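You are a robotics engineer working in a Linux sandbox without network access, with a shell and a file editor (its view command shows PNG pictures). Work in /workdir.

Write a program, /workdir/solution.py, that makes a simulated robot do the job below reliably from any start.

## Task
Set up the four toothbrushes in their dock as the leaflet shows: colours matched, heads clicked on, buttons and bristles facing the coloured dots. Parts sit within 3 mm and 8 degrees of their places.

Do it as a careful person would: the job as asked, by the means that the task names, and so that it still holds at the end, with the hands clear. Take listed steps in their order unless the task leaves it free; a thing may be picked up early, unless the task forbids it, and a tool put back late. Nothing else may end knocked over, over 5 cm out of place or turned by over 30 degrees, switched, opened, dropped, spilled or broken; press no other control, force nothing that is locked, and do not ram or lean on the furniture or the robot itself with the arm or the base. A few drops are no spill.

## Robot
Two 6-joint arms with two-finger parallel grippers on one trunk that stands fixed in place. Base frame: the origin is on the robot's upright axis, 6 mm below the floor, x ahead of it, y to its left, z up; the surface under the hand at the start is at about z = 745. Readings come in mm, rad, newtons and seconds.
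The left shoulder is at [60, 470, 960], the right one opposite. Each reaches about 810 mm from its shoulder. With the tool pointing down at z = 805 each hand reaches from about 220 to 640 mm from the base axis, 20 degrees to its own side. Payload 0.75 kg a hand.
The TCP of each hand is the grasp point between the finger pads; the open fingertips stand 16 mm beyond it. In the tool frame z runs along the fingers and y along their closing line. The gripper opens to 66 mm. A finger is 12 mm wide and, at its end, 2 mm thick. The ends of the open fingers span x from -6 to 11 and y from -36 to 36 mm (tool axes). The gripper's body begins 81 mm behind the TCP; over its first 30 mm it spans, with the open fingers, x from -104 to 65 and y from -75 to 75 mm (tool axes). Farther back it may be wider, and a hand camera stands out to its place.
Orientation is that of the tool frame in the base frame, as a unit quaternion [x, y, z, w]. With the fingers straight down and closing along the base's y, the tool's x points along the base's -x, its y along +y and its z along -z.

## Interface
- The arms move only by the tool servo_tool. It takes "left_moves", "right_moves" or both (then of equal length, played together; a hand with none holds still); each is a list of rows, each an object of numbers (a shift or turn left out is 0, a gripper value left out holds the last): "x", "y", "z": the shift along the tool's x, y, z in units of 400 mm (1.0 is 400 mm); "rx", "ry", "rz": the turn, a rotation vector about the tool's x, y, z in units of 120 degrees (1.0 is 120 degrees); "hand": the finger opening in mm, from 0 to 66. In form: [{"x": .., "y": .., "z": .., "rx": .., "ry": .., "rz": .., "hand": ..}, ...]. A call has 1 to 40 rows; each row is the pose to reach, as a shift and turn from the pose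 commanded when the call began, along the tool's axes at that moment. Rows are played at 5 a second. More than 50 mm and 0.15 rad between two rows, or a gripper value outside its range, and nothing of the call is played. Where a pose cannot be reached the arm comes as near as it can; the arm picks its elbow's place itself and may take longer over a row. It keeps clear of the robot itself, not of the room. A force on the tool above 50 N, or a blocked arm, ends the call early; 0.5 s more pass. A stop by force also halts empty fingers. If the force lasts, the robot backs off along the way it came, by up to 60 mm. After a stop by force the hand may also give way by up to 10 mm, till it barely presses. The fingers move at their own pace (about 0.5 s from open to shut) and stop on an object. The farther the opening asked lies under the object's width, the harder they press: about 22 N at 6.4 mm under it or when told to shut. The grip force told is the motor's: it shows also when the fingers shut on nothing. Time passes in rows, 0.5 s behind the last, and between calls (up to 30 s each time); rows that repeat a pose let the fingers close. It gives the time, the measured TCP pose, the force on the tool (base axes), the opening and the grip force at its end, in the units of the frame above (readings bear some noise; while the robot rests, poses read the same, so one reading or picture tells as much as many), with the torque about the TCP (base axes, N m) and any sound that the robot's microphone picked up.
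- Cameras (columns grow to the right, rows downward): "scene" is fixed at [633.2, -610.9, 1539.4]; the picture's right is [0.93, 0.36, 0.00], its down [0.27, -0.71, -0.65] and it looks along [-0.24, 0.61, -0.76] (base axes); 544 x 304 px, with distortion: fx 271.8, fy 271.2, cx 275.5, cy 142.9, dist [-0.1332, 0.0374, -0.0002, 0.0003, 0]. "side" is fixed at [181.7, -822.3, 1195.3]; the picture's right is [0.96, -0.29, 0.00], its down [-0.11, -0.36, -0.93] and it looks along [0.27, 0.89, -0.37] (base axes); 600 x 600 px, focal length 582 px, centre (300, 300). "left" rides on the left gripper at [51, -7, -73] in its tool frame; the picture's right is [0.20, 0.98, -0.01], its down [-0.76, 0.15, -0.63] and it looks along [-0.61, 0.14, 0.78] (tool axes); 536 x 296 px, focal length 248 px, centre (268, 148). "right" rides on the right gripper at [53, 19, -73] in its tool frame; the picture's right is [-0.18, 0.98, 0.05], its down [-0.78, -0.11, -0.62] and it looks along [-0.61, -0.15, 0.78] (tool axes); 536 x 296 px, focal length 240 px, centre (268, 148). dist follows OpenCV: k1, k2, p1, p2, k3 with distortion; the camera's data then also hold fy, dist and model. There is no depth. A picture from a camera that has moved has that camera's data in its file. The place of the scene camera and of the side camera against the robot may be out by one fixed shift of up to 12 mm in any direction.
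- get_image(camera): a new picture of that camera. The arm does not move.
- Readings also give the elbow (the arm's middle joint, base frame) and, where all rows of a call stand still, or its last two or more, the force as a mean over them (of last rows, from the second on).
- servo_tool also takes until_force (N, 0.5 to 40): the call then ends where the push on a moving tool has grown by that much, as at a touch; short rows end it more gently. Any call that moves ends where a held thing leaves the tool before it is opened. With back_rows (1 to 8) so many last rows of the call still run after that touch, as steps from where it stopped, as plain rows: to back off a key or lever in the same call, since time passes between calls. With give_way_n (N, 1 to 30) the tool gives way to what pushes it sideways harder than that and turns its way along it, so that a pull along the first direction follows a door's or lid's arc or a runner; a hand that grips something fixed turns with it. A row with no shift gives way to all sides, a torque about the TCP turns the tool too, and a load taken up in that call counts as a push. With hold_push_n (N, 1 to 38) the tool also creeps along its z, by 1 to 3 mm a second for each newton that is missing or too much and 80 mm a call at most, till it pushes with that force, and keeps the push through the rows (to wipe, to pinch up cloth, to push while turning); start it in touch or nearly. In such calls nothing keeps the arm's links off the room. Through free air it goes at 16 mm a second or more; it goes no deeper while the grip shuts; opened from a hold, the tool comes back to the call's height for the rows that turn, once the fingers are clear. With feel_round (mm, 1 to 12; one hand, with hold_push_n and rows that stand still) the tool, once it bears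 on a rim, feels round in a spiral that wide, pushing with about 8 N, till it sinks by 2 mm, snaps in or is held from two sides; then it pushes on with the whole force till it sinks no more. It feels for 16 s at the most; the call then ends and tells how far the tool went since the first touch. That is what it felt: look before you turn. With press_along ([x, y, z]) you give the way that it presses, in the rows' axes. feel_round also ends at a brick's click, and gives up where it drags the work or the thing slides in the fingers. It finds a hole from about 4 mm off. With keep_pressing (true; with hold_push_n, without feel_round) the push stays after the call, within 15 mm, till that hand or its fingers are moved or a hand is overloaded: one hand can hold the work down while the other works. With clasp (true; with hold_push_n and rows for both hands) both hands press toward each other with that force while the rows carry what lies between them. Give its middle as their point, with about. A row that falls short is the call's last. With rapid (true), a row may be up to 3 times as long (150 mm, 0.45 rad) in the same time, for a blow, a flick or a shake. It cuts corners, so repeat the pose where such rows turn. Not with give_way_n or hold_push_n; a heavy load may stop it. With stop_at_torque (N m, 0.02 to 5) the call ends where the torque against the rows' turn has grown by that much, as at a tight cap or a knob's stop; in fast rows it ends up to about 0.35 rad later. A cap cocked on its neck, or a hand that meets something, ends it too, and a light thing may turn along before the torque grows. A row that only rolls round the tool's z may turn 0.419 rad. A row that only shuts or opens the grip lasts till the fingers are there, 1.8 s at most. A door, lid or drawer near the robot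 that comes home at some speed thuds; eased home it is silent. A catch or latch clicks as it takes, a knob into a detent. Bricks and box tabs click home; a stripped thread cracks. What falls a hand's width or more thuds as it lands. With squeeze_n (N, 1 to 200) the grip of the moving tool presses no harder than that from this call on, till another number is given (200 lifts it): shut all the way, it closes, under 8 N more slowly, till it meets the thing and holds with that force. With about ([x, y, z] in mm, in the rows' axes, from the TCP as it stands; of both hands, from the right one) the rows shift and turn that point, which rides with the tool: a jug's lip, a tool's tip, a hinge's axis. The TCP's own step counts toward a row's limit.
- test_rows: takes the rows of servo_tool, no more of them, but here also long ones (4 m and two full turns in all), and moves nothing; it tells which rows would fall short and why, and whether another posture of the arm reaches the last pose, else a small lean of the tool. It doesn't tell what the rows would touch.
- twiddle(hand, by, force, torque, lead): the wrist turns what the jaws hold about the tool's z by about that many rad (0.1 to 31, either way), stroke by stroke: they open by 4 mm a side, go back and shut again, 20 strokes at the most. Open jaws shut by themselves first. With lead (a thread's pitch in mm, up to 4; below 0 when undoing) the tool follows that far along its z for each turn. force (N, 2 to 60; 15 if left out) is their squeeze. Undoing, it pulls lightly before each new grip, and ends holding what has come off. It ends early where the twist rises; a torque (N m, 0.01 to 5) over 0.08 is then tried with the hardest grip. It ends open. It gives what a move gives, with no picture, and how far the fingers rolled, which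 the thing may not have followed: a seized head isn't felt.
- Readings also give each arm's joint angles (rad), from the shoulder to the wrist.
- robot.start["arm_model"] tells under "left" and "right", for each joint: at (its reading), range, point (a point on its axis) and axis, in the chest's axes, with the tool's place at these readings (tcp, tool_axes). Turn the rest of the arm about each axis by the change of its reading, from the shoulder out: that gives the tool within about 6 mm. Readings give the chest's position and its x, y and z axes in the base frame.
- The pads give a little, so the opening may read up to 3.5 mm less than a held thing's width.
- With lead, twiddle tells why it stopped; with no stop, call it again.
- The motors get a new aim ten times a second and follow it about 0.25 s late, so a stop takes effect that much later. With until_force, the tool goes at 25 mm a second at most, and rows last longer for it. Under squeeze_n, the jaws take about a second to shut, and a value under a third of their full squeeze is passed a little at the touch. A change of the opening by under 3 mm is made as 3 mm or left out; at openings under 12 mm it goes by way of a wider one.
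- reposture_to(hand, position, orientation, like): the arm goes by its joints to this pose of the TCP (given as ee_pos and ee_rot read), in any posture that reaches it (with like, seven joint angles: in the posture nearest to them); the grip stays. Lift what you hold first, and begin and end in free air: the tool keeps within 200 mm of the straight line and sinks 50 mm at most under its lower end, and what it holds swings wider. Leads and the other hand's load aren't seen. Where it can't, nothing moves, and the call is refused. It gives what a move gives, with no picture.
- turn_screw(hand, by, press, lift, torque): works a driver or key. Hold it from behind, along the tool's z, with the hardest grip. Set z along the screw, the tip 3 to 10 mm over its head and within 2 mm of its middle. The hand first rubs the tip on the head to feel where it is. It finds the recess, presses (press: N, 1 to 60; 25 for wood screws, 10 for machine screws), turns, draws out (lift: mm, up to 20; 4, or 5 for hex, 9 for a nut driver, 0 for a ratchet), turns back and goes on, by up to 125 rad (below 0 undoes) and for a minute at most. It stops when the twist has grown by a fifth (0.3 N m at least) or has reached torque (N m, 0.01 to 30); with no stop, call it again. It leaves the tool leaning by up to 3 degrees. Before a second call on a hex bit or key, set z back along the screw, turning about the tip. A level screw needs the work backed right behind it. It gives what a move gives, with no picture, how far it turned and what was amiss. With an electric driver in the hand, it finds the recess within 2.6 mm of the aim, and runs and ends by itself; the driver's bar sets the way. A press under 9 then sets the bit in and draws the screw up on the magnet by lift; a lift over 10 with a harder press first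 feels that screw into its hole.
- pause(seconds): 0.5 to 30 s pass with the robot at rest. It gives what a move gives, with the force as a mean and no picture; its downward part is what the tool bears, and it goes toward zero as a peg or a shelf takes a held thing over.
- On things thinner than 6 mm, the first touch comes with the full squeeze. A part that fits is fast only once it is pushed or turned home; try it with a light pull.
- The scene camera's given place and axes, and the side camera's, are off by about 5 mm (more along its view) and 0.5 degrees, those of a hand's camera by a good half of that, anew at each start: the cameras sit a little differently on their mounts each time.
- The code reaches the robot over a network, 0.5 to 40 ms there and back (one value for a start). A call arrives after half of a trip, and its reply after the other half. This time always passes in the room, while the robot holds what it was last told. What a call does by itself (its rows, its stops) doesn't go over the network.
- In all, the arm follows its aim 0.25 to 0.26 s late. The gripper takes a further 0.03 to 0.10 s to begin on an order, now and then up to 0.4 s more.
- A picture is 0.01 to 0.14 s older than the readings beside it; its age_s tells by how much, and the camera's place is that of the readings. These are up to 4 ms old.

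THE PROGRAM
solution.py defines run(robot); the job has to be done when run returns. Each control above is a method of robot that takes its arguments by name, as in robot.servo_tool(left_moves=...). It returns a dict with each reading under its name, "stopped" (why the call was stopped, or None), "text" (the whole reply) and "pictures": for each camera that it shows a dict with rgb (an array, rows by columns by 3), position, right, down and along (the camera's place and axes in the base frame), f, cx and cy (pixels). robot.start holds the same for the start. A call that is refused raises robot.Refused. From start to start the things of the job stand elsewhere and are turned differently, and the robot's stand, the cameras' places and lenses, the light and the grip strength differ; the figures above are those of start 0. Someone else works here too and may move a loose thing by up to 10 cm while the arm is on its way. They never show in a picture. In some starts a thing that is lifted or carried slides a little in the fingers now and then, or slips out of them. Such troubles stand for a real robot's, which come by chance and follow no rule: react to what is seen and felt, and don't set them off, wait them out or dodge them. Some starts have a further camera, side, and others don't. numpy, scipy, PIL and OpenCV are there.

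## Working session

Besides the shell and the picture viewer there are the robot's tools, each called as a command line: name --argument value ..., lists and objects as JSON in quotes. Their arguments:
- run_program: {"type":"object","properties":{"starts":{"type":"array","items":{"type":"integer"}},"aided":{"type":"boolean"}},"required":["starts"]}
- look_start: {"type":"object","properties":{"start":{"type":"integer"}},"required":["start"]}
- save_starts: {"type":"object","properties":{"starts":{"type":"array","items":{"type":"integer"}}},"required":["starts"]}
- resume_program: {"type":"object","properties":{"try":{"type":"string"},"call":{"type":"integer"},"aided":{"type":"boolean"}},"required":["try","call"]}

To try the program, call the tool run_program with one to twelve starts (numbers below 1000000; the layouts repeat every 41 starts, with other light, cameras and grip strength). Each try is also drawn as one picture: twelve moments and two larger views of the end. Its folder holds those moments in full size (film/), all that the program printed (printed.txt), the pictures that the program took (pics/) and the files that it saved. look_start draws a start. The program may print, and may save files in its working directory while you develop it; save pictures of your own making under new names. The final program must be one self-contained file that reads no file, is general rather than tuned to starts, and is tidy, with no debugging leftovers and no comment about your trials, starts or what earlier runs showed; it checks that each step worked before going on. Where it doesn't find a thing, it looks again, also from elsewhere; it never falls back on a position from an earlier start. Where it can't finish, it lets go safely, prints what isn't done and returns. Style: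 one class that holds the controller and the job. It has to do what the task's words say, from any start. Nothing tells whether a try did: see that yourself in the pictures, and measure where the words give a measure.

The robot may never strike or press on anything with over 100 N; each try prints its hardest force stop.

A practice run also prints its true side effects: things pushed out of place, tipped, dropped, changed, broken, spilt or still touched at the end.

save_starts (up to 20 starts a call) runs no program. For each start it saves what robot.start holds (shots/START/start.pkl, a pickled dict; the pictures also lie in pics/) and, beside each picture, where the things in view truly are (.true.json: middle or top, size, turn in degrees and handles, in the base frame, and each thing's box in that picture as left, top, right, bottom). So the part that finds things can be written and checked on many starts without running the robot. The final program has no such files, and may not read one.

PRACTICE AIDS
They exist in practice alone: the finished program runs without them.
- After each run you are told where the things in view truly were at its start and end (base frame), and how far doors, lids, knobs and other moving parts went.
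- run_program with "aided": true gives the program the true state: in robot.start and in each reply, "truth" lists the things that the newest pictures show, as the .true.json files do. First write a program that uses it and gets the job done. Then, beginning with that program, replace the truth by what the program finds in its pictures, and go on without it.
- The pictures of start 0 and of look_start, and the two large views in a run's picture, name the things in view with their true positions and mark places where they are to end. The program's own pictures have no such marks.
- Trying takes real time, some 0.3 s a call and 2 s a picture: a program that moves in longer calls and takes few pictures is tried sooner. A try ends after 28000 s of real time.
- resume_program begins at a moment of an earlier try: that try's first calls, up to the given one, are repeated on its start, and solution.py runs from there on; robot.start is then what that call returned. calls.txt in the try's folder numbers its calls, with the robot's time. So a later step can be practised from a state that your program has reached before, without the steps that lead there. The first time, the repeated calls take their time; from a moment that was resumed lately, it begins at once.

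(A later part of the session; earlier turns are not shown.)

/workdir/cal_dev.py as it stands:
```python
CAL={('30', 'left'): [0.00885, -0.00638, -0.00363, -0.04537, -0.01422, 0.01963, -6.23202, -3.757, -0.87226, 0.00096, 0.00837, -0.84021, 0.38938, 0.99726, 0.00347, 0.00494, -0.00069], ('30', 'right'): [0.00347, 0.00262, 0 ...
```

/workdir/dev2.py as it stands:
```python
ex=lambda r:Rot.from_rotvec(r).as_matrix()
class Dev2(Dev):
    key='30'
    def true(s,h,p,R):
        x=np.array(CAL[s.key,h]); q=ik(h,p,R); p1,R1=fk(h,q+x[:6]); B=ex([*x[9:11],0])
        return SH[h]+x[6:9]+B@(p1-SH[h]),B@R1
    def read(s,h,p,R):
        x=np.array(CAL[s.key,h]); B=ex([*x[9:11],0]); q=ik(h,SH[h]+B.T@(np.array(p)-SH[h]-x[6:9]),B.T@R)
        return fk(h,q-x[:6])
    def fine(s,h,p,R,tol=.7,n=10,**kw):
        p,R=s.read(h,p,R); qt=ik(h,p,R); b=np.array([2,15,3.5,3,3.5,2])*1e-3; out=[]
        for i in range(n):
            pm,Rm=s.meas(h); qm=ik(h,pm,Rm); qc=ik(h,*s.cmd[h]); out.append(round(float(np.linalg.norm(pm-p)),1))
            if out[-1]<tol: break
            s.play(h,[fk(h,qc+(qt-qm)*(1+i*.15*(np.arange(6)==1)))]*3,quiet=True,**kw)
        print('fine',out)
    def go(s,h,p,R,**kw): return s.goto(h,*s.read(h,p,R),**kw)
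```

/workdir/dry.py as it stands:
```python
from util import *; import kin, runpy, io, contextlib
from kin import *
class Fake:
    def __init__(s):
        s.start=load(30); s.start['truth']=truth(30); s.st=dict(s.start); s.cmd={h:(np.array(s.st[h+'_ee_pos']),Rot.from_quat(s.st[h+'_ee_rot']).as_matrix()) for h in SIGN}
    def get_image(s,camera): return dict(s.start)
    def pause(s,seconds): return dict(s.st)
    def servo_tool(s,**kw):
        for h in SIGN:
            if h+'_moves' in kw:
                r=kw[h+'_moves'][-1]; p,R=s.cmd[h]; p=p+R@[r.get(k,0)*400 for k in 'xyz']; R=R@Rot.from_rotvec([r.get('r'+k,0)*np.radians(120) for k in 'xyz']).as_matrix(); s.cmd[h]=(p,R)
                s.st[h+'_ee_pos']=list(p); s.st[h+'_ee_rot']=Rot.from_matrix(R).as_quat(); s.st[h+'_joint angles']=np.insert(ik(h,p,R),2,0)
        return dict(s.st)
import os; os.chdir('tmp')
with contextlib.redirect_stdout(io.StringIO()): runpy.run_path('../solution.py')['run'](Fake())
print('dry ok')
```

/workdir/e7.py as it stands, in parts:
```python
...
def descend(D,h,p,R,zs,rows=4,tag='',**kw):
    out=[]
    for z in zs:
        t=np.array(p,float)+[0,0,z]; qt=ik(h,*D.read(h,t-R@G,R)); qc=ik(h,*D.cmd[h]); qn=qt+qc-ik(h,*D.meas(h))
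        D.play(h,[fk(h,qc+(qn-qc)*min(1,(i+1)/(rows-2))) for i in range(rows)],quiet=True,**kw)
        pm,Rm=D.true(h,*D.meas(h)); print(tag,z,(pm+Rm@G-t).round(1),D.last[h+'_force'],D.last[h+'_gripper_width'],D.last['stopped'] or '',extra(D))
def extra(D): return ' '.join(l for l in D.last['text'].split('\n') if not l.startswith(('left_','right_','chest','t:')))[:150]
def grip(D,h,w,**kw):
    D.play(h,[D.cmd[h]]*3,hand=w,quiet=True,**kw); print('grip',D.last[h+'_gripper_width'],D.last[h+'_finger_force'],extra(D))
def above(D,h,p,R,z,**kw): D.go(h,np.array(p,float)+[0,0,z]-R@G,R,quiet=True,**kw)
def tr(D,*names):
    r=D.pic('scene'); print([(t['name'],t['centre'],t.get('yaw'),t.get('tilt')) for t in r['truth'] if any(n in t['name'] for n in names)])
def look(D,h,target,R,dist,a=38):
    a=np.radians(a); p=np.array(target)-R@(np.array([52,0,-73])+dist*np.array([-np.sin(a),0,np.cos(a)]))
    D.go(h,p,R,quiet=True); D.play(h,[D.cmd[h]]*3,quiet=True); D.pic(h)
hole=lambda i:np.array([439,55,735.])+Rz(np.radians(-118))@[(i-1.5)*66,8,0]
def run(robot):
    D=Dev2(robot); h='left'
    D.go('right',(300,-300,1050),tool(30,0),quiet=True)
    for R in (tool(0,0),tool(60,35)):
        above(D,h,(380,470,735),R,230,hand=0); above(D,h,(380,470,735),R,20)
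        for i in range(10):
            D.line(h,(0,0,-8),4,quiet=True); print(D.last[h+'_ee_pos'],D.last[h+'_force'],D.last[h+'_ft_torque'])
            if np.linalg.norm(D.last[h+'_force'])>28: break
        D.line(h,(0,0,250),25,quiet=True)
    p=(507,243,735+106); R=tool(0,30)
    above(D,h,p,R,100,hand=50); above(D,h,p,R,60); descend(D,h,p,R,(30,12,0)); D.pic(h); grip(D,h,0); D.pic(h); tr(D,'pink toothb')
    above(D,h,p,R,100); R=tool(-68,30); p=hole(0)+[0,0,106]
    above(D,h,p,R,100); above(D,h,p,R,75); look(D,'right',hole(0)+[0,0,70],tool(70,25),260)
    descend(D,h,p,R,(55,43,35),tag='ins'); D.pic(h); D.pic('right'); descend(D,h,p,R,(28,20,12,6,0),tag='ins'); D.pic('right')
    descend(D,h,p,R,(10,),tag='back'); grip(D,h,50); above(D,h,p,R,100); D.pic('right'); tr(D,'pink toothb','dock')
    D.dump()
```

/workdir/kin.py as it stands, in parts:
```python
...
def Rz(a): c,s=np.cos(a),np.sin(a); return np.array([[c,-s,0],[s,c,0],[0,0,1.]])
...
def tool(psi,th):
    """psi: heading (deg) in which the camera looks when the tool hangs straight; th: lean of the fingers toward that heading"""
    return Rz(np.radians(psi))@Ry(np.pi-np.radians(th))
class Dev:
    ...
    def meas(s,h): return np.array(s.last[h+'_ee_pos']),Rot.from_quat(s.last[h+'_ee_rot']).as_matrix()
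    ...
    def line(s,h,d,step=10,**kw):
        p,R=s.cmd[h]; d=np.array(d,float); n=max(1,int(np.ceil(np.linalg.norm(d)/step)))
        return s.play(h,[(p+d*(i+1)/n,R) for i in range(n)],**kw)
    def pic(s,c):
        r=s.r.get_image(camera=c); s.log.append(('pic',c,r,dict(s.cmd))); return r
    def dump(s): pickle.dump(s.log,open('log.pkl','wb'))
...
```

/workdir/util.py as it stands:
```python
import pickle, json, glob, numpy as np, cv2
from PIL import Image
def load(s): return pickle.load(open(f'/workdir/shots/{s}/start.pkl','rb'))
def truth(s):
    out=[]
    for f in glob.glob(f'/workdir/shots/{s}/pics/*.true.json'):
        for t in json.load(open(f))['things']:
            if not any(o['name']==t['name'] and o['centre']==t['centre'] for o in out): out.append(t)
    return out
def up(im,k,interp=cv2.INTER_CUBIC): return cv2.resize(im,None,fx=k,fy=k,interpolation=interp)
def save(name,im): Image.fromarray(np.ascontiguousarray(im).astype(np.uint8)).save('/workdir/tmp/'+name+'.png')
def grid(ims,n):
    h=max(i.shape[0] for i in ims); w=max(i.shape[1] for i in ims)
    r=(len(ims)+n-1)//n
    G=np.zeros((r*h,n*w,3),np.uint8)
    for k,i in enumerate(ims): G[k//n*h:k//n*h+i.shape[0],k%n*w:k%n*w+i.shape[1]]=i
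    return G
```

View /workdir/tmp/g1.png

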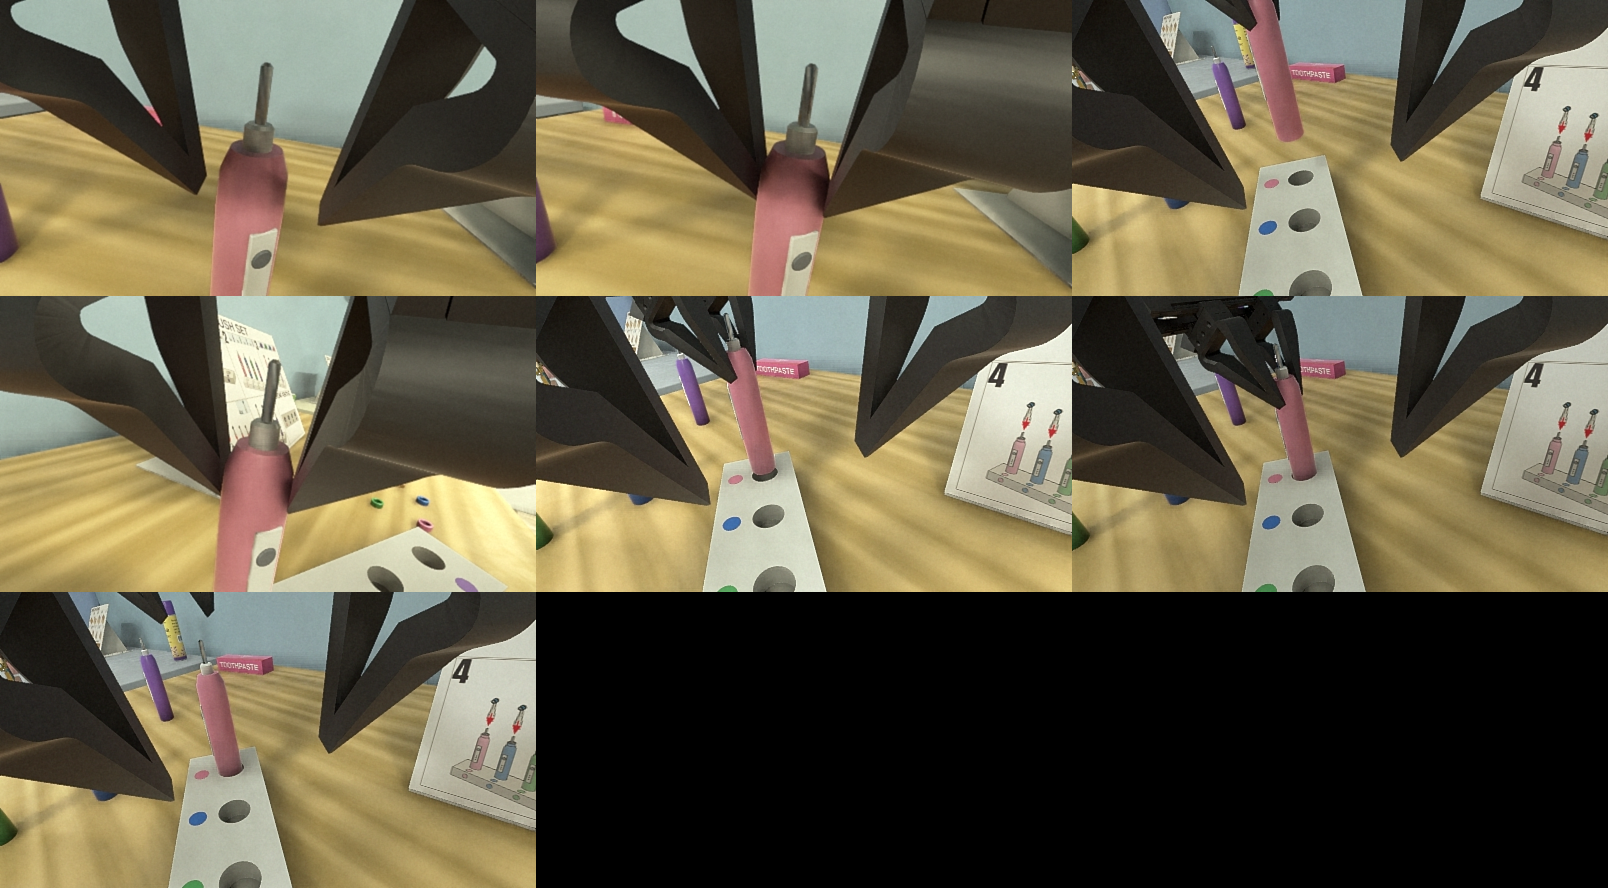

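```bash
cd /workdir && python3 - <<'E'
s=open('e7.py').read(); s=s[:s.index('def run(')]
s=s.replace("('left_','right_','chest','t:')","('left','right','chest','t:')")
open('dev3.py','w').write(s)
E
cat > e8.py <<'E'
def run(robot):
    global G
    D=Dev2(robot); h='left'
    D.go('right',(300,-300,1050),tool(30,0),quiet=True)
    for p,a,b,i in (((507,243),0,-68,0),((518,428),-35,-44,3)):
        p=(*p,735+106); R=tool(a,30)
        above(D,h,p,R,150,hand=50); above(D,h,p,R,60); descend(D,h,p,R,(30,12,0)); grip(D,h,0)
        above(D,h,p,R,190); R=tool(b,30); p=hole(i)+[0,0,106]
        above(D,h,p,R,190); above(D,h,p,R,75)
        descend(D,h,p,R,(55,43,35,24,11),tag='ins'); grip(D,h,50); above(D,h,p,R,150)
    tr(D,'toothb')
    h='right'
    for ring,head,yaw,a,b,th,i in (((566,-133),(444,-255),-84,34,35,20,3),((394,-144),(496,-355),-65,44,54,58,0)):
        look(D,'left',hole(i)+[0,0,160],tool(-60,45),170)
        t=np.radians(th); gx=3.2+4.9*min(1,th/50); G=np.array([gx,0,16]); gz=1.5+(8.1-gx)*np.sin(t)
        p=(*ring,735+gz); R=tool(a,th)
        above(D,h,p,R,220,hand=32); above(D,h,p,R,60); descend(D,h,p,R,(30,12,0)); D.pic(h); grip(D,h,0); D.pic(h); tr(D,'ring')
        above(D,h,p,R,220); R=tool(b,th); p=hole(i)+[0,0,11+124+gz]
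        above(D,h,p,R,90); above(D,h,p,R,70); descend(D,h,p,R,(50,36),tag='ring'); D.pic(h); D.pic('left'); descend(D,h,p,R,(23,12),tag='ring'); D.pic(h); D.pic('left')
        descend(D,h,p,R,(4,0,-1),tag='ring'); D.pic(h); grip(D,h,32); descend(D,h,p,R,(20,45)); above(D,h,p,R,90); D.pic('left'); tr(D,'ring')
        G=np.array([gx,0,14]); gz=21; p=np.array([*head,744+gz])+Rz(np.radians(yaw))@[0,2.5,0]; R=tool(b+yaw+118,th)
        above(D,h,p,R,220,hand=28); above(D,h,p,R,80); descend(D,h,p,R,(50,30,12,0)); D.pic(h); grip(D,h,0); D.pic(h)
        above(D,h,p,R,30); above(D,h,p,R,220); R=tool(b,th); p=hole(i)+[0,0,11+133+gz]
        above(D,h,p,R,90); above(D,h,p,R,60); descend(D,h,p,R,(40,26),tag='head'); D.pic(h); D.pic('left'); descend(D,h,p,R,(16,8,3),tag='head'); D.pic(h); D.pic('left')
        for k in range(8):
            D.line(h,(0,0,-3),1,quiet=True); pm,Rm=D.true(h,*D.meas(h)); print((pm+Rm@G-p).round(1),D.last[h+'_force'],extra(D))
            if D.last[h+'_force'][2]>20: break
        D.pic(h); D.line(h,(0,0,2.5*k),4,quiet=True); grip(D,h,32); descend(D,h,p,R,(20,45)); above(D,h,p,R,100); D.pic('left'); tr(D,'head','dock')
    D.dump()
E
cat kin.py cal_dev.py dev2.py dev3.py e8.py > solution.py; python3 dry.py | tail -3
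```

```text
Traceback (most recent call last):
  File "/workdir/dry.py", line 15, in <module>
    with contextlib.redirect_stdout(io.StringIO()): runpy.run_path('../solution.py')['run'](Fake())
                                                    ~~~~~~~~~~~~~~~~~~~~~~~~~~~~~~~~~~~~~~~^^^^^^^^
  File "../solution.py", line 118, in run
    above(D,h,p,R,220,hand=32); above(D,h,p,R,60); descend(D,h,p,R,(30,12,0)); D.pic(h); grip(D,h,0); D.pic(h); tr(D,'ring')
                                ~~~~~^^^^^^^^^^^^
  File "../solution.py", line 95, in above
    def above(D,h,p,R,z,**kw): D.go(h,np.array(p,float)+[0,0,z]-R@G,R,quiet=True,**kw)
                               ~~~~^^^^^^^^^^^^^^^^^^^^^^^^^^^^^^^^^^^^^^^^^^^^^^^^^^^
  File "../solution.py", line 84, in go
    def go(s,h,p,R,**kw): return s.goto(h,*s.read(h,p,R),**kw)
                                           ~~~~~~^^^^^^^
  File "../solution.py", line 76, in read
    return fk(h,q-x[:6])
                ~^~~~~~
TypeError: unsupported operand type(s) for -: 'NoneType' and 'float'
```

```bash
cd /workdir && sed -i 's/(((566,-133),(444,-255),-84,34,35,20,3),((394,-144),(496,-355),-65,44,54,58,0))/(((394,-144),(444,-255),-84,44,35,20,3),((566,-133),(496,-355),-65,55,54,58,0))/' e8.py && cat kin.py cal_dev.py dev2.py dev3.py e8.py > solution.py; python3 dry.py | tail -3
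```

```text
dry ok
```

run_program --starts '[30]' --aided true

```text
start 30: the program ran to its end; ended at 203 s after 169 calls; force stops 1, the hardest at 56 N; side effects: none; picture: runs/012_start30/film.png
truly, at the start (base frame, mm): toothbrush dock middle [439.0, 55.0, 750.0], turned -118.0 degrees; pink toothbrush handle middle [507.0, 243.0, 812.0], turned -50.0 degrees; pink marker ring middle [394.0, -144.0, 739.0], turned -125.0 degrees; blue toothbrush handle middle [379.0, 250.0, 812.0], turned -93.0 degrees; blue marker ring middle [397.0, -221.0, 739.0], turned -140.0 degrees; green toothbrush handle middle [276.0, 257.0, 812.0], turned -38.0 degrees; green marker ring middle [458.0, -152.0, 739.0], turned 28.0 degrees; purple toothbrush handle middle [518.0, 428.0, 812.0], turned -109.0 degrees; purple marker ring middle [566.0, -133.0, 739.0], turned -152.0 degrees; brush head middle [444.0, -255.0, 780.0], turned -84.0 degrees; brush head middle [460.0, -298.0, 780.0], turned -85.0 degrees; brush head middle [496.0, -355.0, 780.0], turned -65.0 degrees; brush head middle [497.0, -404.0, 780.0], turned -90.0 degrees; brush head holder middle [483.0, -342.0, 747.0], turned -70.0 degrees; leaflet middle [747.0, -177.0, 862.0], turned -79.0 degrees
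truly, at the end (base frame, mm): toothbrush dock middle [506.0, 144.0, 750.0], turned -124.0 degrees; pink toothbrush handle middle [570.0, 222.0, 823.0], turned -126.0 degrees; pink marker ring middle [461.0, 33.0, 875.0], turned -128.0 degrees; blue toothbrush handle middle [379.0, 250.0, 812.0], turned -93.0 degrees; blue marker ring middle [397.0, -221.0, 739.0], turned -140.0 degrees; green toothbrush handle middle [276.0, 257.0, 812.0], turned -38.0 degrees; green marker ring middle [458.0, -152.0, 739.0], turned 28.0 degrees; purple toothbrush handle middle [459.0, 45.0, 824.0], turned -114.0 degrees; purple marker ring middle [570.0, 223.0, 875.0], turned -161.0 degrees; brush head middle [461.0, 24.0, 920.0], turned -123.0 degrees; brush head middle [460.0, -298.0, 780.0], turned -84.0 degrees; brush head middle [524.0, 159.0, 772.0], turned 46.0 degrees; brush head middle [459.0, -402.0, 747.0], turned -94.0 degrees; leaflet middle [747.0, -177.0, 862.0], turned -79.0 degrees
 4 [-0.2  0.3 -0.3] [1.1, 1.5, 1.9] 17.2  
ring 0 [-0.5 -0.4  0.9] [-4.0, -6.7, 3.4] 17.0  
ring -1 [-0.3 -0.1  1.9] [-3.1, -5.6, 3.8] 17.0  
grip 32.0 0.1 
 20 [ -1.7  -1.6 -21.7] [-2.1, -1.9, -0.4] 32.0  
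 45 [ -0.5  -1.6 -19.1] [-1.2, -0.8, -2.3] 32.0  
[('pink marker ring', [398.0, -34.0, 875.0], -121.0, 0), ('blue marker ring', [397.0, -221.0, 739.0], -140.0, 0), ('green marker ring', [458.0, -152.0, 739.0], 28.0, 0), ('purple marker ring', [494.0, 139.0, 875.0], -153.0, 0)]
 50 [-0.3  1.   0.5] [1.6, 0.1, 2.1] 28.0  
 30 [-1.7  0.1  4.2] [-4.0, 0.2, 9.6] 28.2  
 12 [10.3  2.5 24.2] [-7.3, 2.3, 30.5] 28.5  
 0 [13.1  4.9 37.4] [-1.7, -0.4, 2.8] 28.0 stopped in row 3 (right hand): the force on the tool passed its limit at 56 N (the readings are from after the stop); the commanded pose is now the measured one stops so far: 1, the hardest at 56 N stopped in row 3 (right hand): the force on the tool passed its limit at 56 N (the readings are from after the st
grip 16.0 33.0 stops so far: 1, the hardest at 56 N
head 40 [-0.5  3.6 17.2] [1.9, 2.8, 8.7] 14.5  stops so far: 1, the hardest at 56 N
head 26 [ 2.8  3.3 31. ] [-3.1, -5.5, 15.9] 14.5  stops so far: 1, the hardest at 56 N
head 16 [ -4.6  -8.1 -48.1] [-2.5, -2.6, 2.4] 14.5  stops so far: 1, the hardest at 56 N
head 8 [ -1.7  -4.5 -34.1] [1.7, 3.6, -1.2] 14.5  stops so far: 1, the hardest at 56 N
head 3 [ 0.7 -1.1 -4.5] [0.0, -0.5, -2.3] 14.5  stops so far: 1, the hardest at 56 N
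[ 1.  -0.5  0.1] [4.0, 5.3, -1.3] stops so far: 1, the hardest at 56 N
[1.3 0.1 1.1] [3.2, 5.0, -1.2] stops so far: 1, the hardest at 56 N
[1.5 0.3 0.9] [5.2, 6.6, -0.5] stops so far: 1, the hardest at 56 N
[1.7 0.6 1. ] [3.8, 7.3, -0.6] stops so far: 1, the hardest at 56 N
[ 1.2  0.2 -3. ] [5.1, 6.0, -0.4] stops so far: 1, the hardest at 56 N
[ 1.3  0.5 -2.7] [4.9, 7.0, 0.5] stops so far: 1, the hardest at 56 N
[ 1.6  1.  -2. ] [4.7, 4.8, 1.0] stops so far: 1, the hardest at 56 N
[ 1.9  0.9 -3. ] [4.0, 4.5, 0.0] stops so far: 1, the hardest at 56 N
grip 32.5 0.0 heard: thud stops so far: 1, the hardest at 56 N
 20 [ 0.4 -1.8 -3.8] [-0.3, -0.8, -3.9] 32.5  stops so far: 1, the hardest at 56 N
 45 [-1.9  1.5  1.7] [-1.2, -0.6, -2.0] 32.5  stops so far: 1, the hardest at 56 N
[('toothbrush dock', [506.0, 144.0, 750.0], -124.0, 0), ('brush head', [461.0, 24.0, 920.0], -123.0, 16), ('brush head', [460.0, -298.0, 780.0], -84.0, 0), ('brush head', [524.0, 159.0, 772.0], 46.0, 90), ('brush head', [459.0, -402.0, 747.0], -94.0, 94)]
```

```bash
cd /workdir && head -62 runs/012_start30/printed.txt | cut -c1-260; python3 - <<'E'
from util import *
L=pickle.load(open('runs/012_start30/log.pkl','rb'))
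P=[l[2]['pictures'][l[1]]['rgb'][::-1,::-1][:,110:430] for l in L if l[0]=='pic' and l[1]!='scene']
save('g1',grid(P[:28],6))
E
```

```text
 30 [ 0.5  1.2 -0. ] [0.8, -0.2, 2.3] 50.0  
 12 [-0.6  0.4  0.3] [2.0, -0.7, 3.0] 50.0  
 0 [-0.8 -0.8 -2. ] [-0.8, 0.1, 0.8] 50.0  
grip 25.0 33.2 
ins 55 [ 0.1  0.6 -0. ] [1.5, 0.1, 1.0] 24.8  
ins 43 [ 0.   0.2 -0.7] [1.5, 0.6, 0.2] 24.8  
ins 35 [-0.2 -0.4  0.8] [0.8, -1.3, -0.1] 24.8  
ins 24 [-0.4 -0.9 -0.4] [1.4, -1.3, 0.3] 24.8  
ins 11 [-0.8 -0.9  0.5] [1.1, -0.5, 0.9] 24.8  
grip 49.8 0.0 
 30 [ 0.4  0.  -0. ] [0.9, 0.5, 1.7] 49.8  
 12 [ 0.4 -0.6  0.6] [1.2, 0.7, 1.8] 49.8  
 0 [-0.3 -0.8 -0.2] [0.6, -0.1, 2.0] 49.8  
grip 23.8 33.5 
ins 55 [ 0.4 -0.7 -1.4] [1.6, -0.4, 0.8] 23.5  
ins 43 [-0.1 -0.5  1.2] [1.5, -1.2, 0.0] 23.5  
ins 35 [-0.1  0.2 -0.7] [1.1, -0.9, -0.1] 23.5  
ins 24 [-0.5 -0.7  0.2] [0.7, -1.6, 0.9] 23.5  
ins 11 [-0.8 -0.7  1.1] [1.6, -1.3, 1.3] 23.5  
grip 49.5 0.1 
[('toothbrush dock', [438.0, 55.0, 750.0], -119.0, 0), ('pink toothbrush handle', [494.0, 139.0, 823.0], -119.0, 0), ('blue toothbrush handle', [379.0, 250.0, 812.0], -93.0, 0), ('green toothbrush handle', [276.0, 257.0, 812.0], -38.0, 0), ('purple toothbrush 
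 30 [ 0.6  0.1 -0. ] [0.5, 0.5, 2.1] 32.0  
 12 [-1.8 -2.6 -1.4] [-0.5, -0.4, 2.9] 32.0  
 0 [-1.4 -1.6 -0.6] [-2.9, -1.4, 2.5] 32.0  
grip 17.0 33.1 
[('pink marker ring', [394.0, -143.0, 739.0], -125.0, 0), ('blue marker ring', [397.0, -221.0, 739.0], -140.0, 0), ('green marker ring', [458.0, -152.0, 739.0], 28.0, 0), ('purple marker ring', [566.0, -133.0, 739.0], -152.0, 0)]
ring 50 [0.3 0.6 0.1] [0.0, 0.2, 2.9] 17.0  
ring 36 [-0.3  0.6 -0.5] [0.9, 0.3, 1.3] 17.0  
ring 23 [-0.4 -0.1  0.1] [0.7, 0.9, 2.2] 17.0  
ring 12 [-0.  -0.3  1.2] [1.1, 0.9, 2.1] 17.0  
ring 4 [3.4 2.5 5.7] [1.5, 3.6, 12.7] 17.0  
ring 0 [2.7 2.  8.9] [1.3, 3.2, 14.9] 17.0  
ring -1 [1.4 1.2 9.7] [-1.7, -2.2, 19.6] 17.0  
grip 32.0 0.1 
 20 [ -4.3  -6.3 -26.5] [0.3, -0.3, -2.6] 32.0  
 45 [-0.1  0.3  0.3] [0.4, -0.4, -2.0] 32.0  
[('pink marker ring', [397.0, -35.0, 875.0], -121.0, 0), ('blue marker ring', [397.0, -221.0, 739.0], -140.0, 0), ('green marker ring', [458.0, -152.0, 739.0], 28.0, 0), ('purple marker ring', [566.0, -133.0, 739.0], -152.0, 0)]
 50 [ 0.4 -1.4 -0.5] [0.0, -0.3, 0.8] 28.0  
 30 [-0.3  0.4  1. ] [1.3, 1.7, 2.0] 28.0  
 12 [-0.5  0.6 -0.3] [1.2, 0.4, 2.3] 28.0  
 0 [2.7 2.8 7.9] [-3.3, -0.8, 13.8] 28.0  
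grip 12.0 33.1 
head 40 [-0.2 -0.7 -0.6] [0.5, 0.7, 1.5] 12.0  
head 26 [0.5 0.3 1.8] [0.9, 0.8, 1.6] 12.0  
head 16 [1.4 2.1 5.8] [2.0, 2.3, 8.7] 12.0  
head 8 [1.2 2.4 7.7] [1.0, 1.5, 12.3] 12.0  
head 3 [ 1.8  2.7 11.3] [1.5, 2.9, 21.1] 12.0  
[ 2.4  3.1 13.9] [2.3, 2.8, 23.7] 
grip 32.0 0.1 
 20 [ -2.5  -5.6 -24.8] [0.7, 0.4, -1.0] 32.0  
 45 [-0.5 -0.7 -2.1] [2.1, 0.8, -2.4] 32.0  
[('toothbrush dock', [438.0, 55.0, 750.0], -119.0, 0), ('brush head', [396.0, -36.0, 922.0], -123.0, 5), ('brush head', [460.0, -298.0, 780.0], -84.0, 0), ('brush head', [496.0, -355.0, 780.0], -65.0, 0), ('brush head', [497.0, -404.0, 780.0], -90.0, 0), ('bru
 30 [-4.2 -1.2 -4. ] [-3.8, -0.7, 1.7] 32.0  
 12 [0.1 0.1 0. ] [-3.6, -1.7, 2.3] 32.0  
 0 [ 0.7 -0.5 -0.6] [-4.1, -1.3, 3.5] 32.0  
grip 17.2 33.0 
[('pink marker ring', [398.0, -34.0, 875.0], -121.0, 0), ('blue marker ring', [397.0, -221.0, 739.0], -140.0, 0), ('green marker ring', [458.0, -152.0, 739.0], 28.0, 0), ('purple marker ring', [567.0, -134.0, 739.0], -152.0, 0)]
ring 50 [ 0.8 -0.5  0.6] [-0.5, -1.7, 1.5] 17.2  
ring 36 [ 0.2 -0.3 -0.1] [-0.4, -1.6, 0.3] 17.2  
ring 23 [0.3 0.6 0.7] [0.6, 1.7, 1.2] 17.2  
ring 12 [-0.3 -0.3  0.4] [1.1, 1.3, 1.9] 17.2  
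ring 4 [-0.2  0.3 -0.3] [1.1, 1.5, 1.9] 17.2  
```

View /workdir/tmp/g1.png

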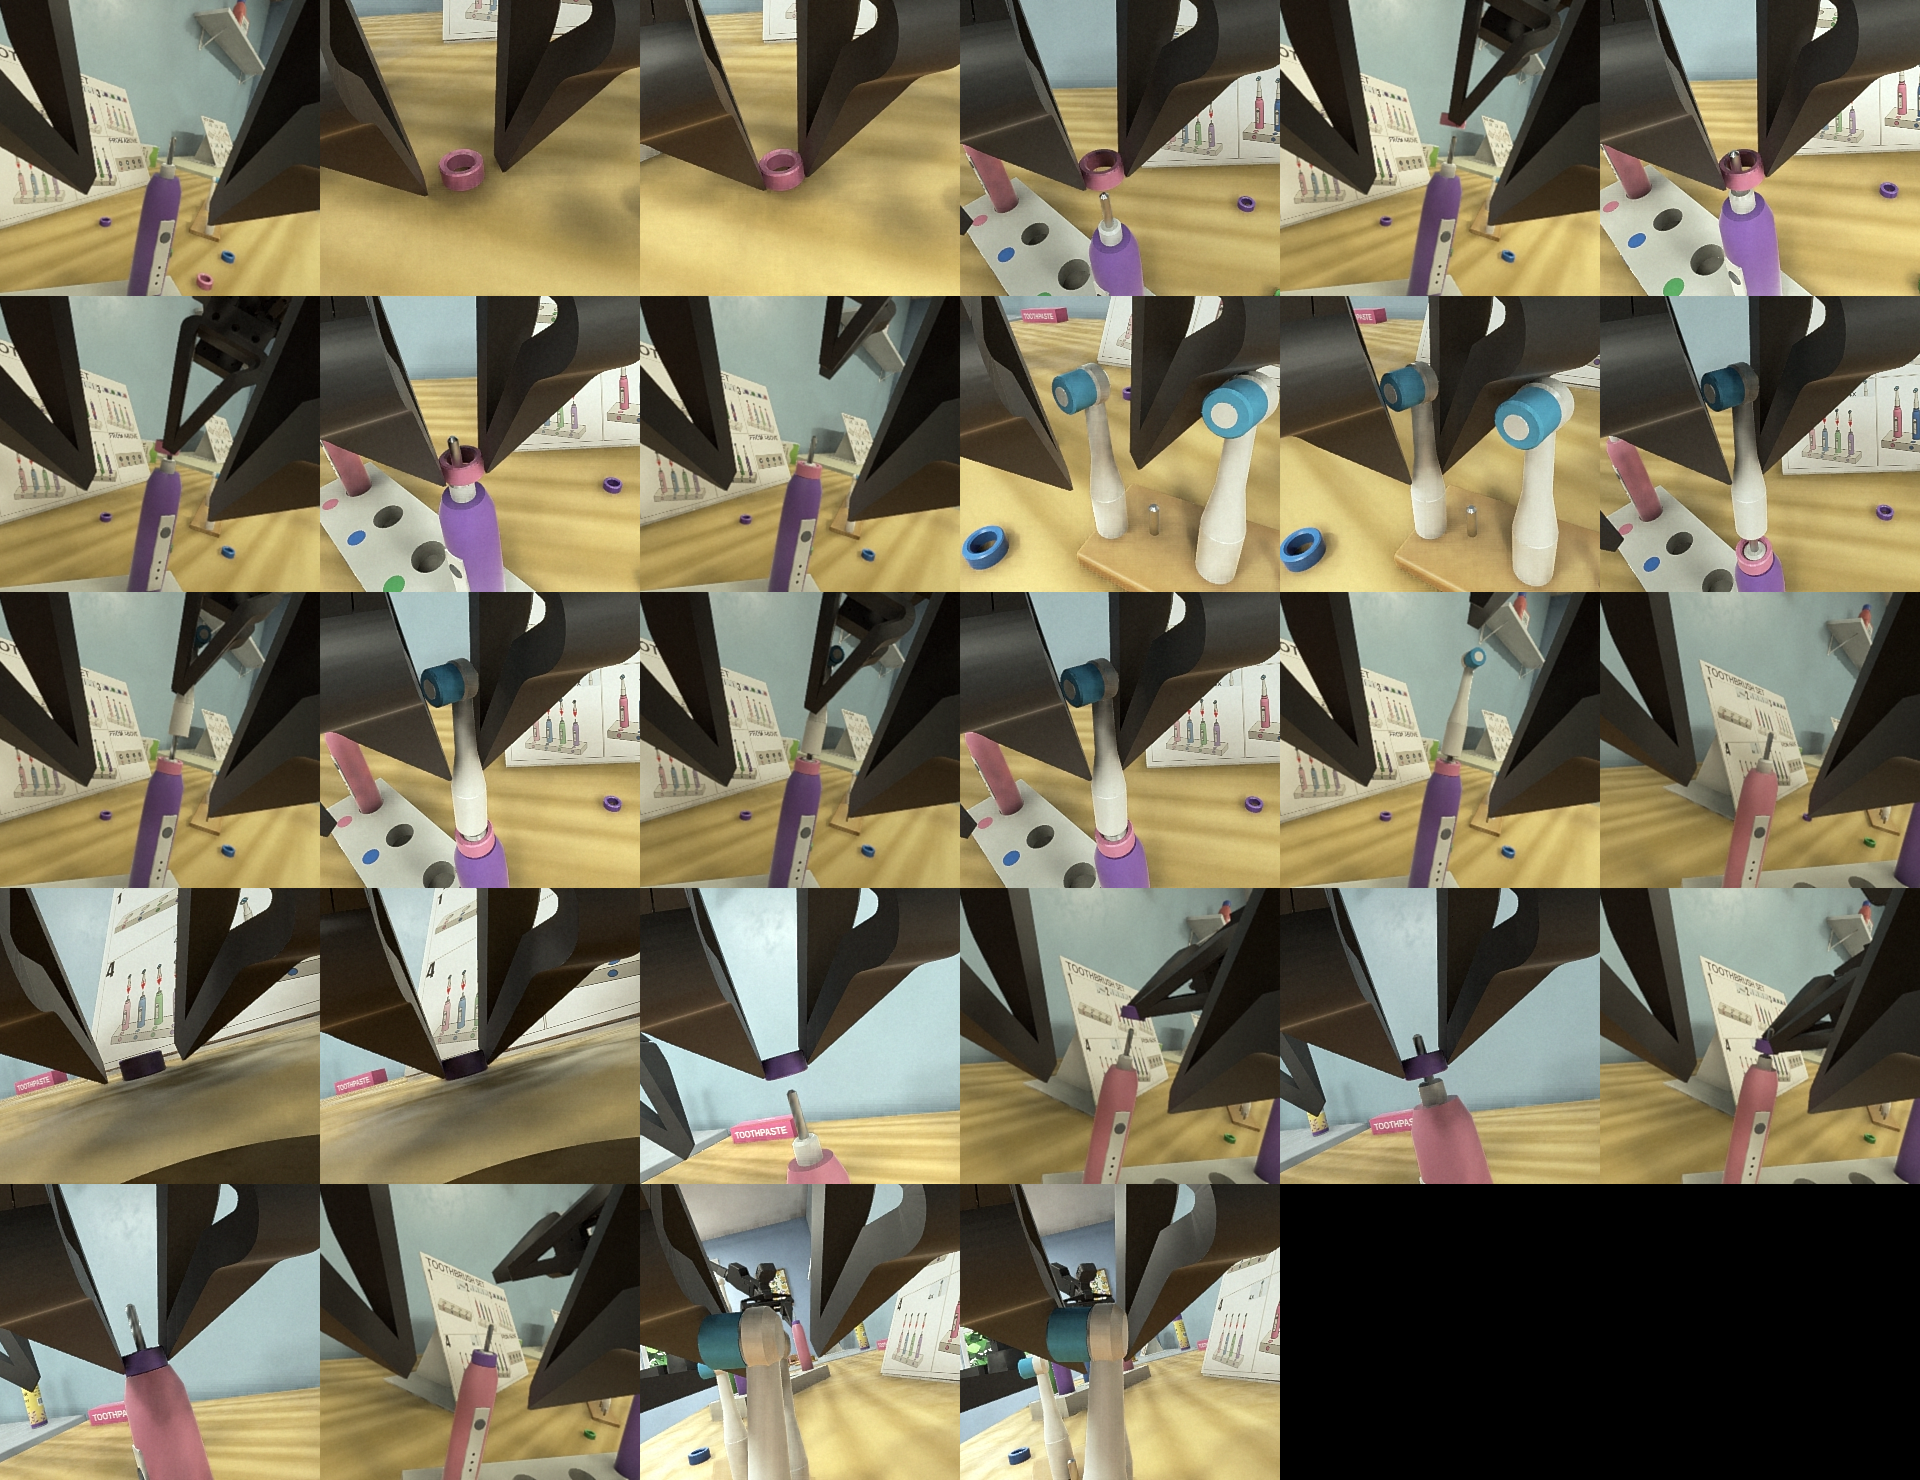

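```bash
cd /workdir
grep -n -i "get_image" runs/012_start30/calls.txt | sed -n 8,14p | cut -c1-100
cat > e9.py <<'E'
W=lambda p:np.array([439,55,0.])+Rz(np.radians(.45))@(np.array(p,float)-[439,55,0])
def run(robot):
    global G
    D=Dev2(robot); h='right'
    for ring,head,yaw,a,b,th,i in (((394,-144),(444,-255),-84,44,0,10,3),):
        G=np.array([4,0,14]); gz=21; p=W(np.array([*head,744+gz])+Rz(np.radians(yaw))@[0,2.5,0]); R=tool(b+yaw+118,th)
        above(D,h,p,R,220,hand=28); above(D,h,p,R,80); descend(D,h,p,R,(50,30,12,0)); D.pic(h); grip(D,h,0); D.pic(h); tr(D,'purple toothb','head')
        above(D,h,p,R,30); above(D,h,p,R,220); R=tool(b,th); p=W([397.5,-35,735+11+133+gz])
        above(D,h,p,R,90); above(D,h,p,R,60); descend(D,h,p,R,(48,36,24),tag='head'); D.pic(h); D.pic('left'); D.line(h,(0,0,-12),3,quiet=True); D.pic(h); D.pic('left')
        for k in range(16):
            D.line(h,(0,0,-3),1,quiet=True); pm,Rm=D.true(h,*D.meas(h)); print((pm+Rm@G-p).round(1),D.last[h+'_force'],extra(D),[(t['centre'],t['yaw'],t['tilt']) for t in D.pic('left')['truth'] if 'head' in t['name'] and t['centre'][2]>850])
            if D.last[h+'_force'][2]>33: break
        D.pic(h); D.line(h,(0,0,2.*k),4,quiet=True); grip(D,h,32); above(D,h,p,R,100); D.pic('left'); tr(D,'head','dock')
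    D.dump()
E
cat kin.py cal_dev.py dev2.py dev3.py e9.py > solution.py; python3 dry.py | tail -3
```

```text
56:56 81.0 s get_image
57:57 81.0 s get_image
61:61 85.1 s get_image
66:66 90.3 s get_image
67:67 90.3 s get_image
74:74 100.0 s get_image
76:76 101.4 s get_image
dry ok
```

resume_program --try "012_start30" --call 76 --aided true

```text
start 30: the program ran to its end; ended at 149 s after 60 calls; force stops 0; side effects: none; picture: runs/013_start30/film.png
truly, at the start (base frame, mm): toothbrush dock middle [439.0, 55.0, 750.0], turned -118.0 degrees; pink toothbrush handle middle [507.0, 243.0, 812.0], turned -50.0 degrees; pink marker ring middle [394.0, -144.0, 739.0], turned -125.0 degrees; blue toothbrush handle middle [379.0, 250.0, 812.0], turned -93.0 degrees; blue marker ring middle [397.0, -221.0, 739.0], turned -140.0 degrees; green toothbrush handle middle [276.0, 257.0, 812.0], turned -38.0 degrees; green marker ring middle [458.0, -152.0, 739.0], turned 28.0 degrees; purple toothbrush handle middle [518.0, 428.0, 812.0], turned -109.0 degrees; purple marker ring middle [566.0, -133.0, 739.0], turned -152.0 degrees; brush head middle [444.0, -255.0, 780.0], turned -84.0 degrees; brush head middle [460.0, -298.0, 780.0], turned -85.0 degrees; brush head middle [496.0, -355.0, 780.0], turned -65.0 degrees; brush head middle [497.0, -404.0, 780.0], turned -90.0 degrees; brush head holder middle [483.0, -342.0, 747.0], turned -70.0 degrees; leaflet middle [747.0, -177.0, 862.0], turned -79.0 degrees
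truly, at the end (base frame, mm): toothbrush dock middle [431.0, 57.0, 750.0], turned -122.0 degrees; pink toothbrush handle middle [491.0, 137.0, 823.0], turned -122.0 degrees; pink marker ring middle [386.0, -31.0, 875.0], turned -120.0 degrees; blue toothbrush handle middle [379.0, 250.0, 812.0], turned -93.0 degrees; blue marker ring middle [397.0, -221.0, 739.0], turned -140.0 degrees; green toothbrush handle middle [276.0, 257.0, 812.0], turned -38.0 degrees; green marker ring middle [458.0, -152.0, 739.0], turned 28.0 degrees; purple toothbrush handle middle [387.0, -32.0, 823.0], turned -111.0 degrees; purple marker ring middle [566.0, -133.0, 739.0], turned -152.0 degrees; brush head middle [552.0, 21.0, 743.0], turned 79.0 degrees; brush head middle [460.0, -298.0, 780.0], turned -81.0 degrees; brush head middle [496.0, -355.0, 780.0], turned -65.0 degrees; brush head middle [497.0, -404.0, 780.0], turned -90.0 degrees; brush head holder middle [483.0, -342.0, 747.0], turned -70.0 degrees; leaflet middle [747.0, -177.0, 862.0], turned -79.0 degrees
 50 [-0.6 -0.3 -0.4] [0.8, -0.4, 2.8] 28.0  
 30 [-0.5 -0.   0.4] [1.1, 0.2, 1.8] 28.0  
 12 [ 0.1 -0.1 -0.1] [1.2, -0.6, 3.2] 28.0  
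 0 [-0.1  1.1 -0.6] [1.6, 0.0, 1.6] 28.0  
grip 13.2 33.1 
[('purple toothbrush handle', [397.0, -35.0, 823.0], -114.0, 0), ('brush head', [444.0, -255.0, 780.0], -83.0, 0), ('brush head', [460.0, -298.0, 780.0], -81.0, 0), ('brush head', [496.0, -355.0, 780.0], -65.0, 0), ('brush head', [497.0, -404.0, 780.0], -90.0, 0), ('brush head holder', [483.0, -342.0, 747.0], -70.0, 0)]
head 48 [  4.6  -4.1 -13.7] [9.0, 7.3, 0.2] 13.0  
head 36 [ 4.8 -3.6 -1.1] [11.3, 6.0, 0.9] 13.0  
head 24 [ 4.6 -2.3  9.6] [12.1, 4.3, 2.7] 13.0  
[ 4.1 -0.1 29.8] [11.4, 2.6, 7.9]  [([398.0, -35.0, 946.0], -107.0, 3)]
[ 4.1 -0.  28.8] [12.1, 2.3, 8.8]  [([398.0, -35.0, 945.0], -107.0, 4)]
[ 4.2  0.1 28.6] [10.6, -0.6, 7.6]  [([398.0, -35.0, 944.0], -107.0, 4)]
[ 4.4  0.7 26.2] [11.6, 0.2, 9.1]  [([398.0, -35.0, 942.0], -107.0, 4)]
[ 4.   0.6 24.6] [12.5, 0.7, 10.4]  [([397.0, -35.0, 941.0], -107.0, 4)]
[ 4.3  0.9 24.2] [11.0, -1.6, 10.0]  [([398.0, -35.0, 940.0], -107.0, 4)]
[ 4.6  0.8 21.7] [9.7, -1.7, 9.8]  [([398.0, -35.0, 938.0], -107.0, 4)]
[ 5.   1.  21.7] [10.6, 2.1, 14.4]  [([398.0, -35.0, 938.0], -107.0, 5)]
[ 5.7  1.5 21.8] [9.0, 1.3, 16.0]  [([399.0, -34.0, 938.0], -107.0, 5)]
[ 5.8  1.6 21.8] [9.6, 2.0, 17.5]  [([399.0, -34.0, 938.0], -107.0, 5)]
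[ 6.   2.  21.8] [8.6, 0.1, 17.6]  [([399.0, -34.0, 938.0], -107.0, 6)]
[ 6.8  2.3 21.6] [9.3, -2.5, 19.7]  [([400.0, -34.0, 938.0], -107.0, 5)]
[ 7.2  2.8 21.6] [9.0, -0.2, 22.1]  [([401.0, -33.0, 938.0], -106.0, 5)]
[ 7.6  3.4 21.6] [9.7, -0.4, 21.6]  [([402.0, -32.0, 938.0], -106.0, 4)]
[ 8.2  4.2 21.1] [9.9, -3.0, 24.3]  [([403.0, -32.0, 938.0], -106.0, 5)]
[ 2.   5.9 11.1] [2.4, 2.6, 6.3]  [([408.0, -28.0, 915.0], -96.0, 63)]
grip 32.2 0.0 heard: thud
[('toothbrush dock', [431.0, 57.0, 750.0], -122.0, 0), ('brush head', [552.0, 21.0, 743.0], 79.0, 94), ('brush head', [460.0, -298.0, 780.0], -81.0, 0), ('brush head', [496.0, -355.0, 780.0], -65.0, 0), ('brush head', [497.0, -404.0, 780.0], -90.0, 0), ('brush head holder', [483.0, -342.0, 747.0], -70.0, 0)]
```

```bash
cd /workdir && python3 - <<'E'
from util import *; from kin import *
L=pickle.load(open('runs/013_start30/log.pkl','rb'))
for i,l in enumerate(L[:22]):
    if l[0]=='servo': print(i,l[2]['right_ee_pos'],l[3]['right'][0].round(1),l[2]['right_force'],l[2]['left_ee_pos'],l[2]['left_force'])
P=[l[2]['pictures'][l[1]]['rgb'][::-1,::-1] for l in L if l[0]=='pic' and l[1]!='scene']
save('g1',grid(P[:6],3))
E
```

```text
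1 [448.1, -259.1, 972.0] [ 448.4 -255.4  999.6] [1.2, -0.7, -2.8] [364.7, 40.6, 890.2] [3.2, -2.2, -1.8]
2 [448.3, -256.9, 851.8] [ 449.  -254.6  859.2] [1.2, -0.8, 1.3] [364.7, 40.6, 890.2] [3.6, -2.8, -1.7]
3 [448.5, -254.8, 828.7] [ 450.  -252.   836.7] [0.8, -0.4, 2.8] [364.7, 40.6, 890.2] [2.8, -4.2, -2.4]
4 [448.6, -254.4, 809.4] [ 450.8 -251.3  817. ] [1.1, 0.2, 1.8] [364.7, 40.6, 890.2] [3.1, -4.3, -1.6]
5 [449.1, -254.3, 790.8] [ 451.5 -251.   798.6] [1.2, -0.6, 3.2] [364.7, 40.6, 890.2] [3.7, -4.4, -2.2]
6 [449.0, -253.1, 778.2] [ 451.7 -250.8  786.6] [1.6, 0.0, 1.6] [364.7, 40.6, 890.2] [3.1, -3.7, -1.6]
8 [448.8, -252.8, 777.9] [ 451.7 -250.8  786.6] [0.2, 0.2, 3.2] [364.7, 40.6, 890.2] [3.2, -3.7, -1.9]
11 [437.3, -259.8, 782.0] [ 449.1 -254.4  809. ] [-1.7, -0.6, -2.4] [364.7, 40.6, 890.2] [3.2, -3.1, -1.6]
12 [448.2, -255.6, 971.2] [ 448.4 -255.4  999.6] [-0.6, -0.1, -2.1] [364.7, 40.6, 890.2] [2.9, -3.5, -2.4]
13 [403.2, -39.6, 990.8] [ 399.7  -37.8 1005.1] [-5.4, -7.2, -2.2] [364.7, 40.6, 890.2] [2.8, -3.4, -2.1]
14 [404.2, -40.5, 953.4] [399.9 -37.6 975.1] [4.6, 3.9, 2.0] [364.2, 41.0, 889.8] [2.5, -2.6, -3.5]
15 [404.7, -41.3, 949.5] [395.4 -35.  984.8] [9.0, 7.3, 0.2] [362.8, 40.2, 889.8] [0.6, -2.0, -0.9]
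16 [404.7, -41.0, 950.0] [390.5 -31.4 986.4] [11.3, 6.0, 0.9] [361.7, 39.2, 890.7] [-2.0, -0.8, -0.7]
17 [404.5, -39.9, 948.7] [386.1 -27.4 975.5] [12.1, 4.3, 2.7] [361.2, 39.1, 890.5] [-4.0, 0.6, -3.2]
20 [404.2, -38.2, 946.0] [386.1 -27.4 963.5] [11.8, 3.6, 6.4] [360.0, 39.5, 889.4] [-3.8, 0.1, -6.6]
```

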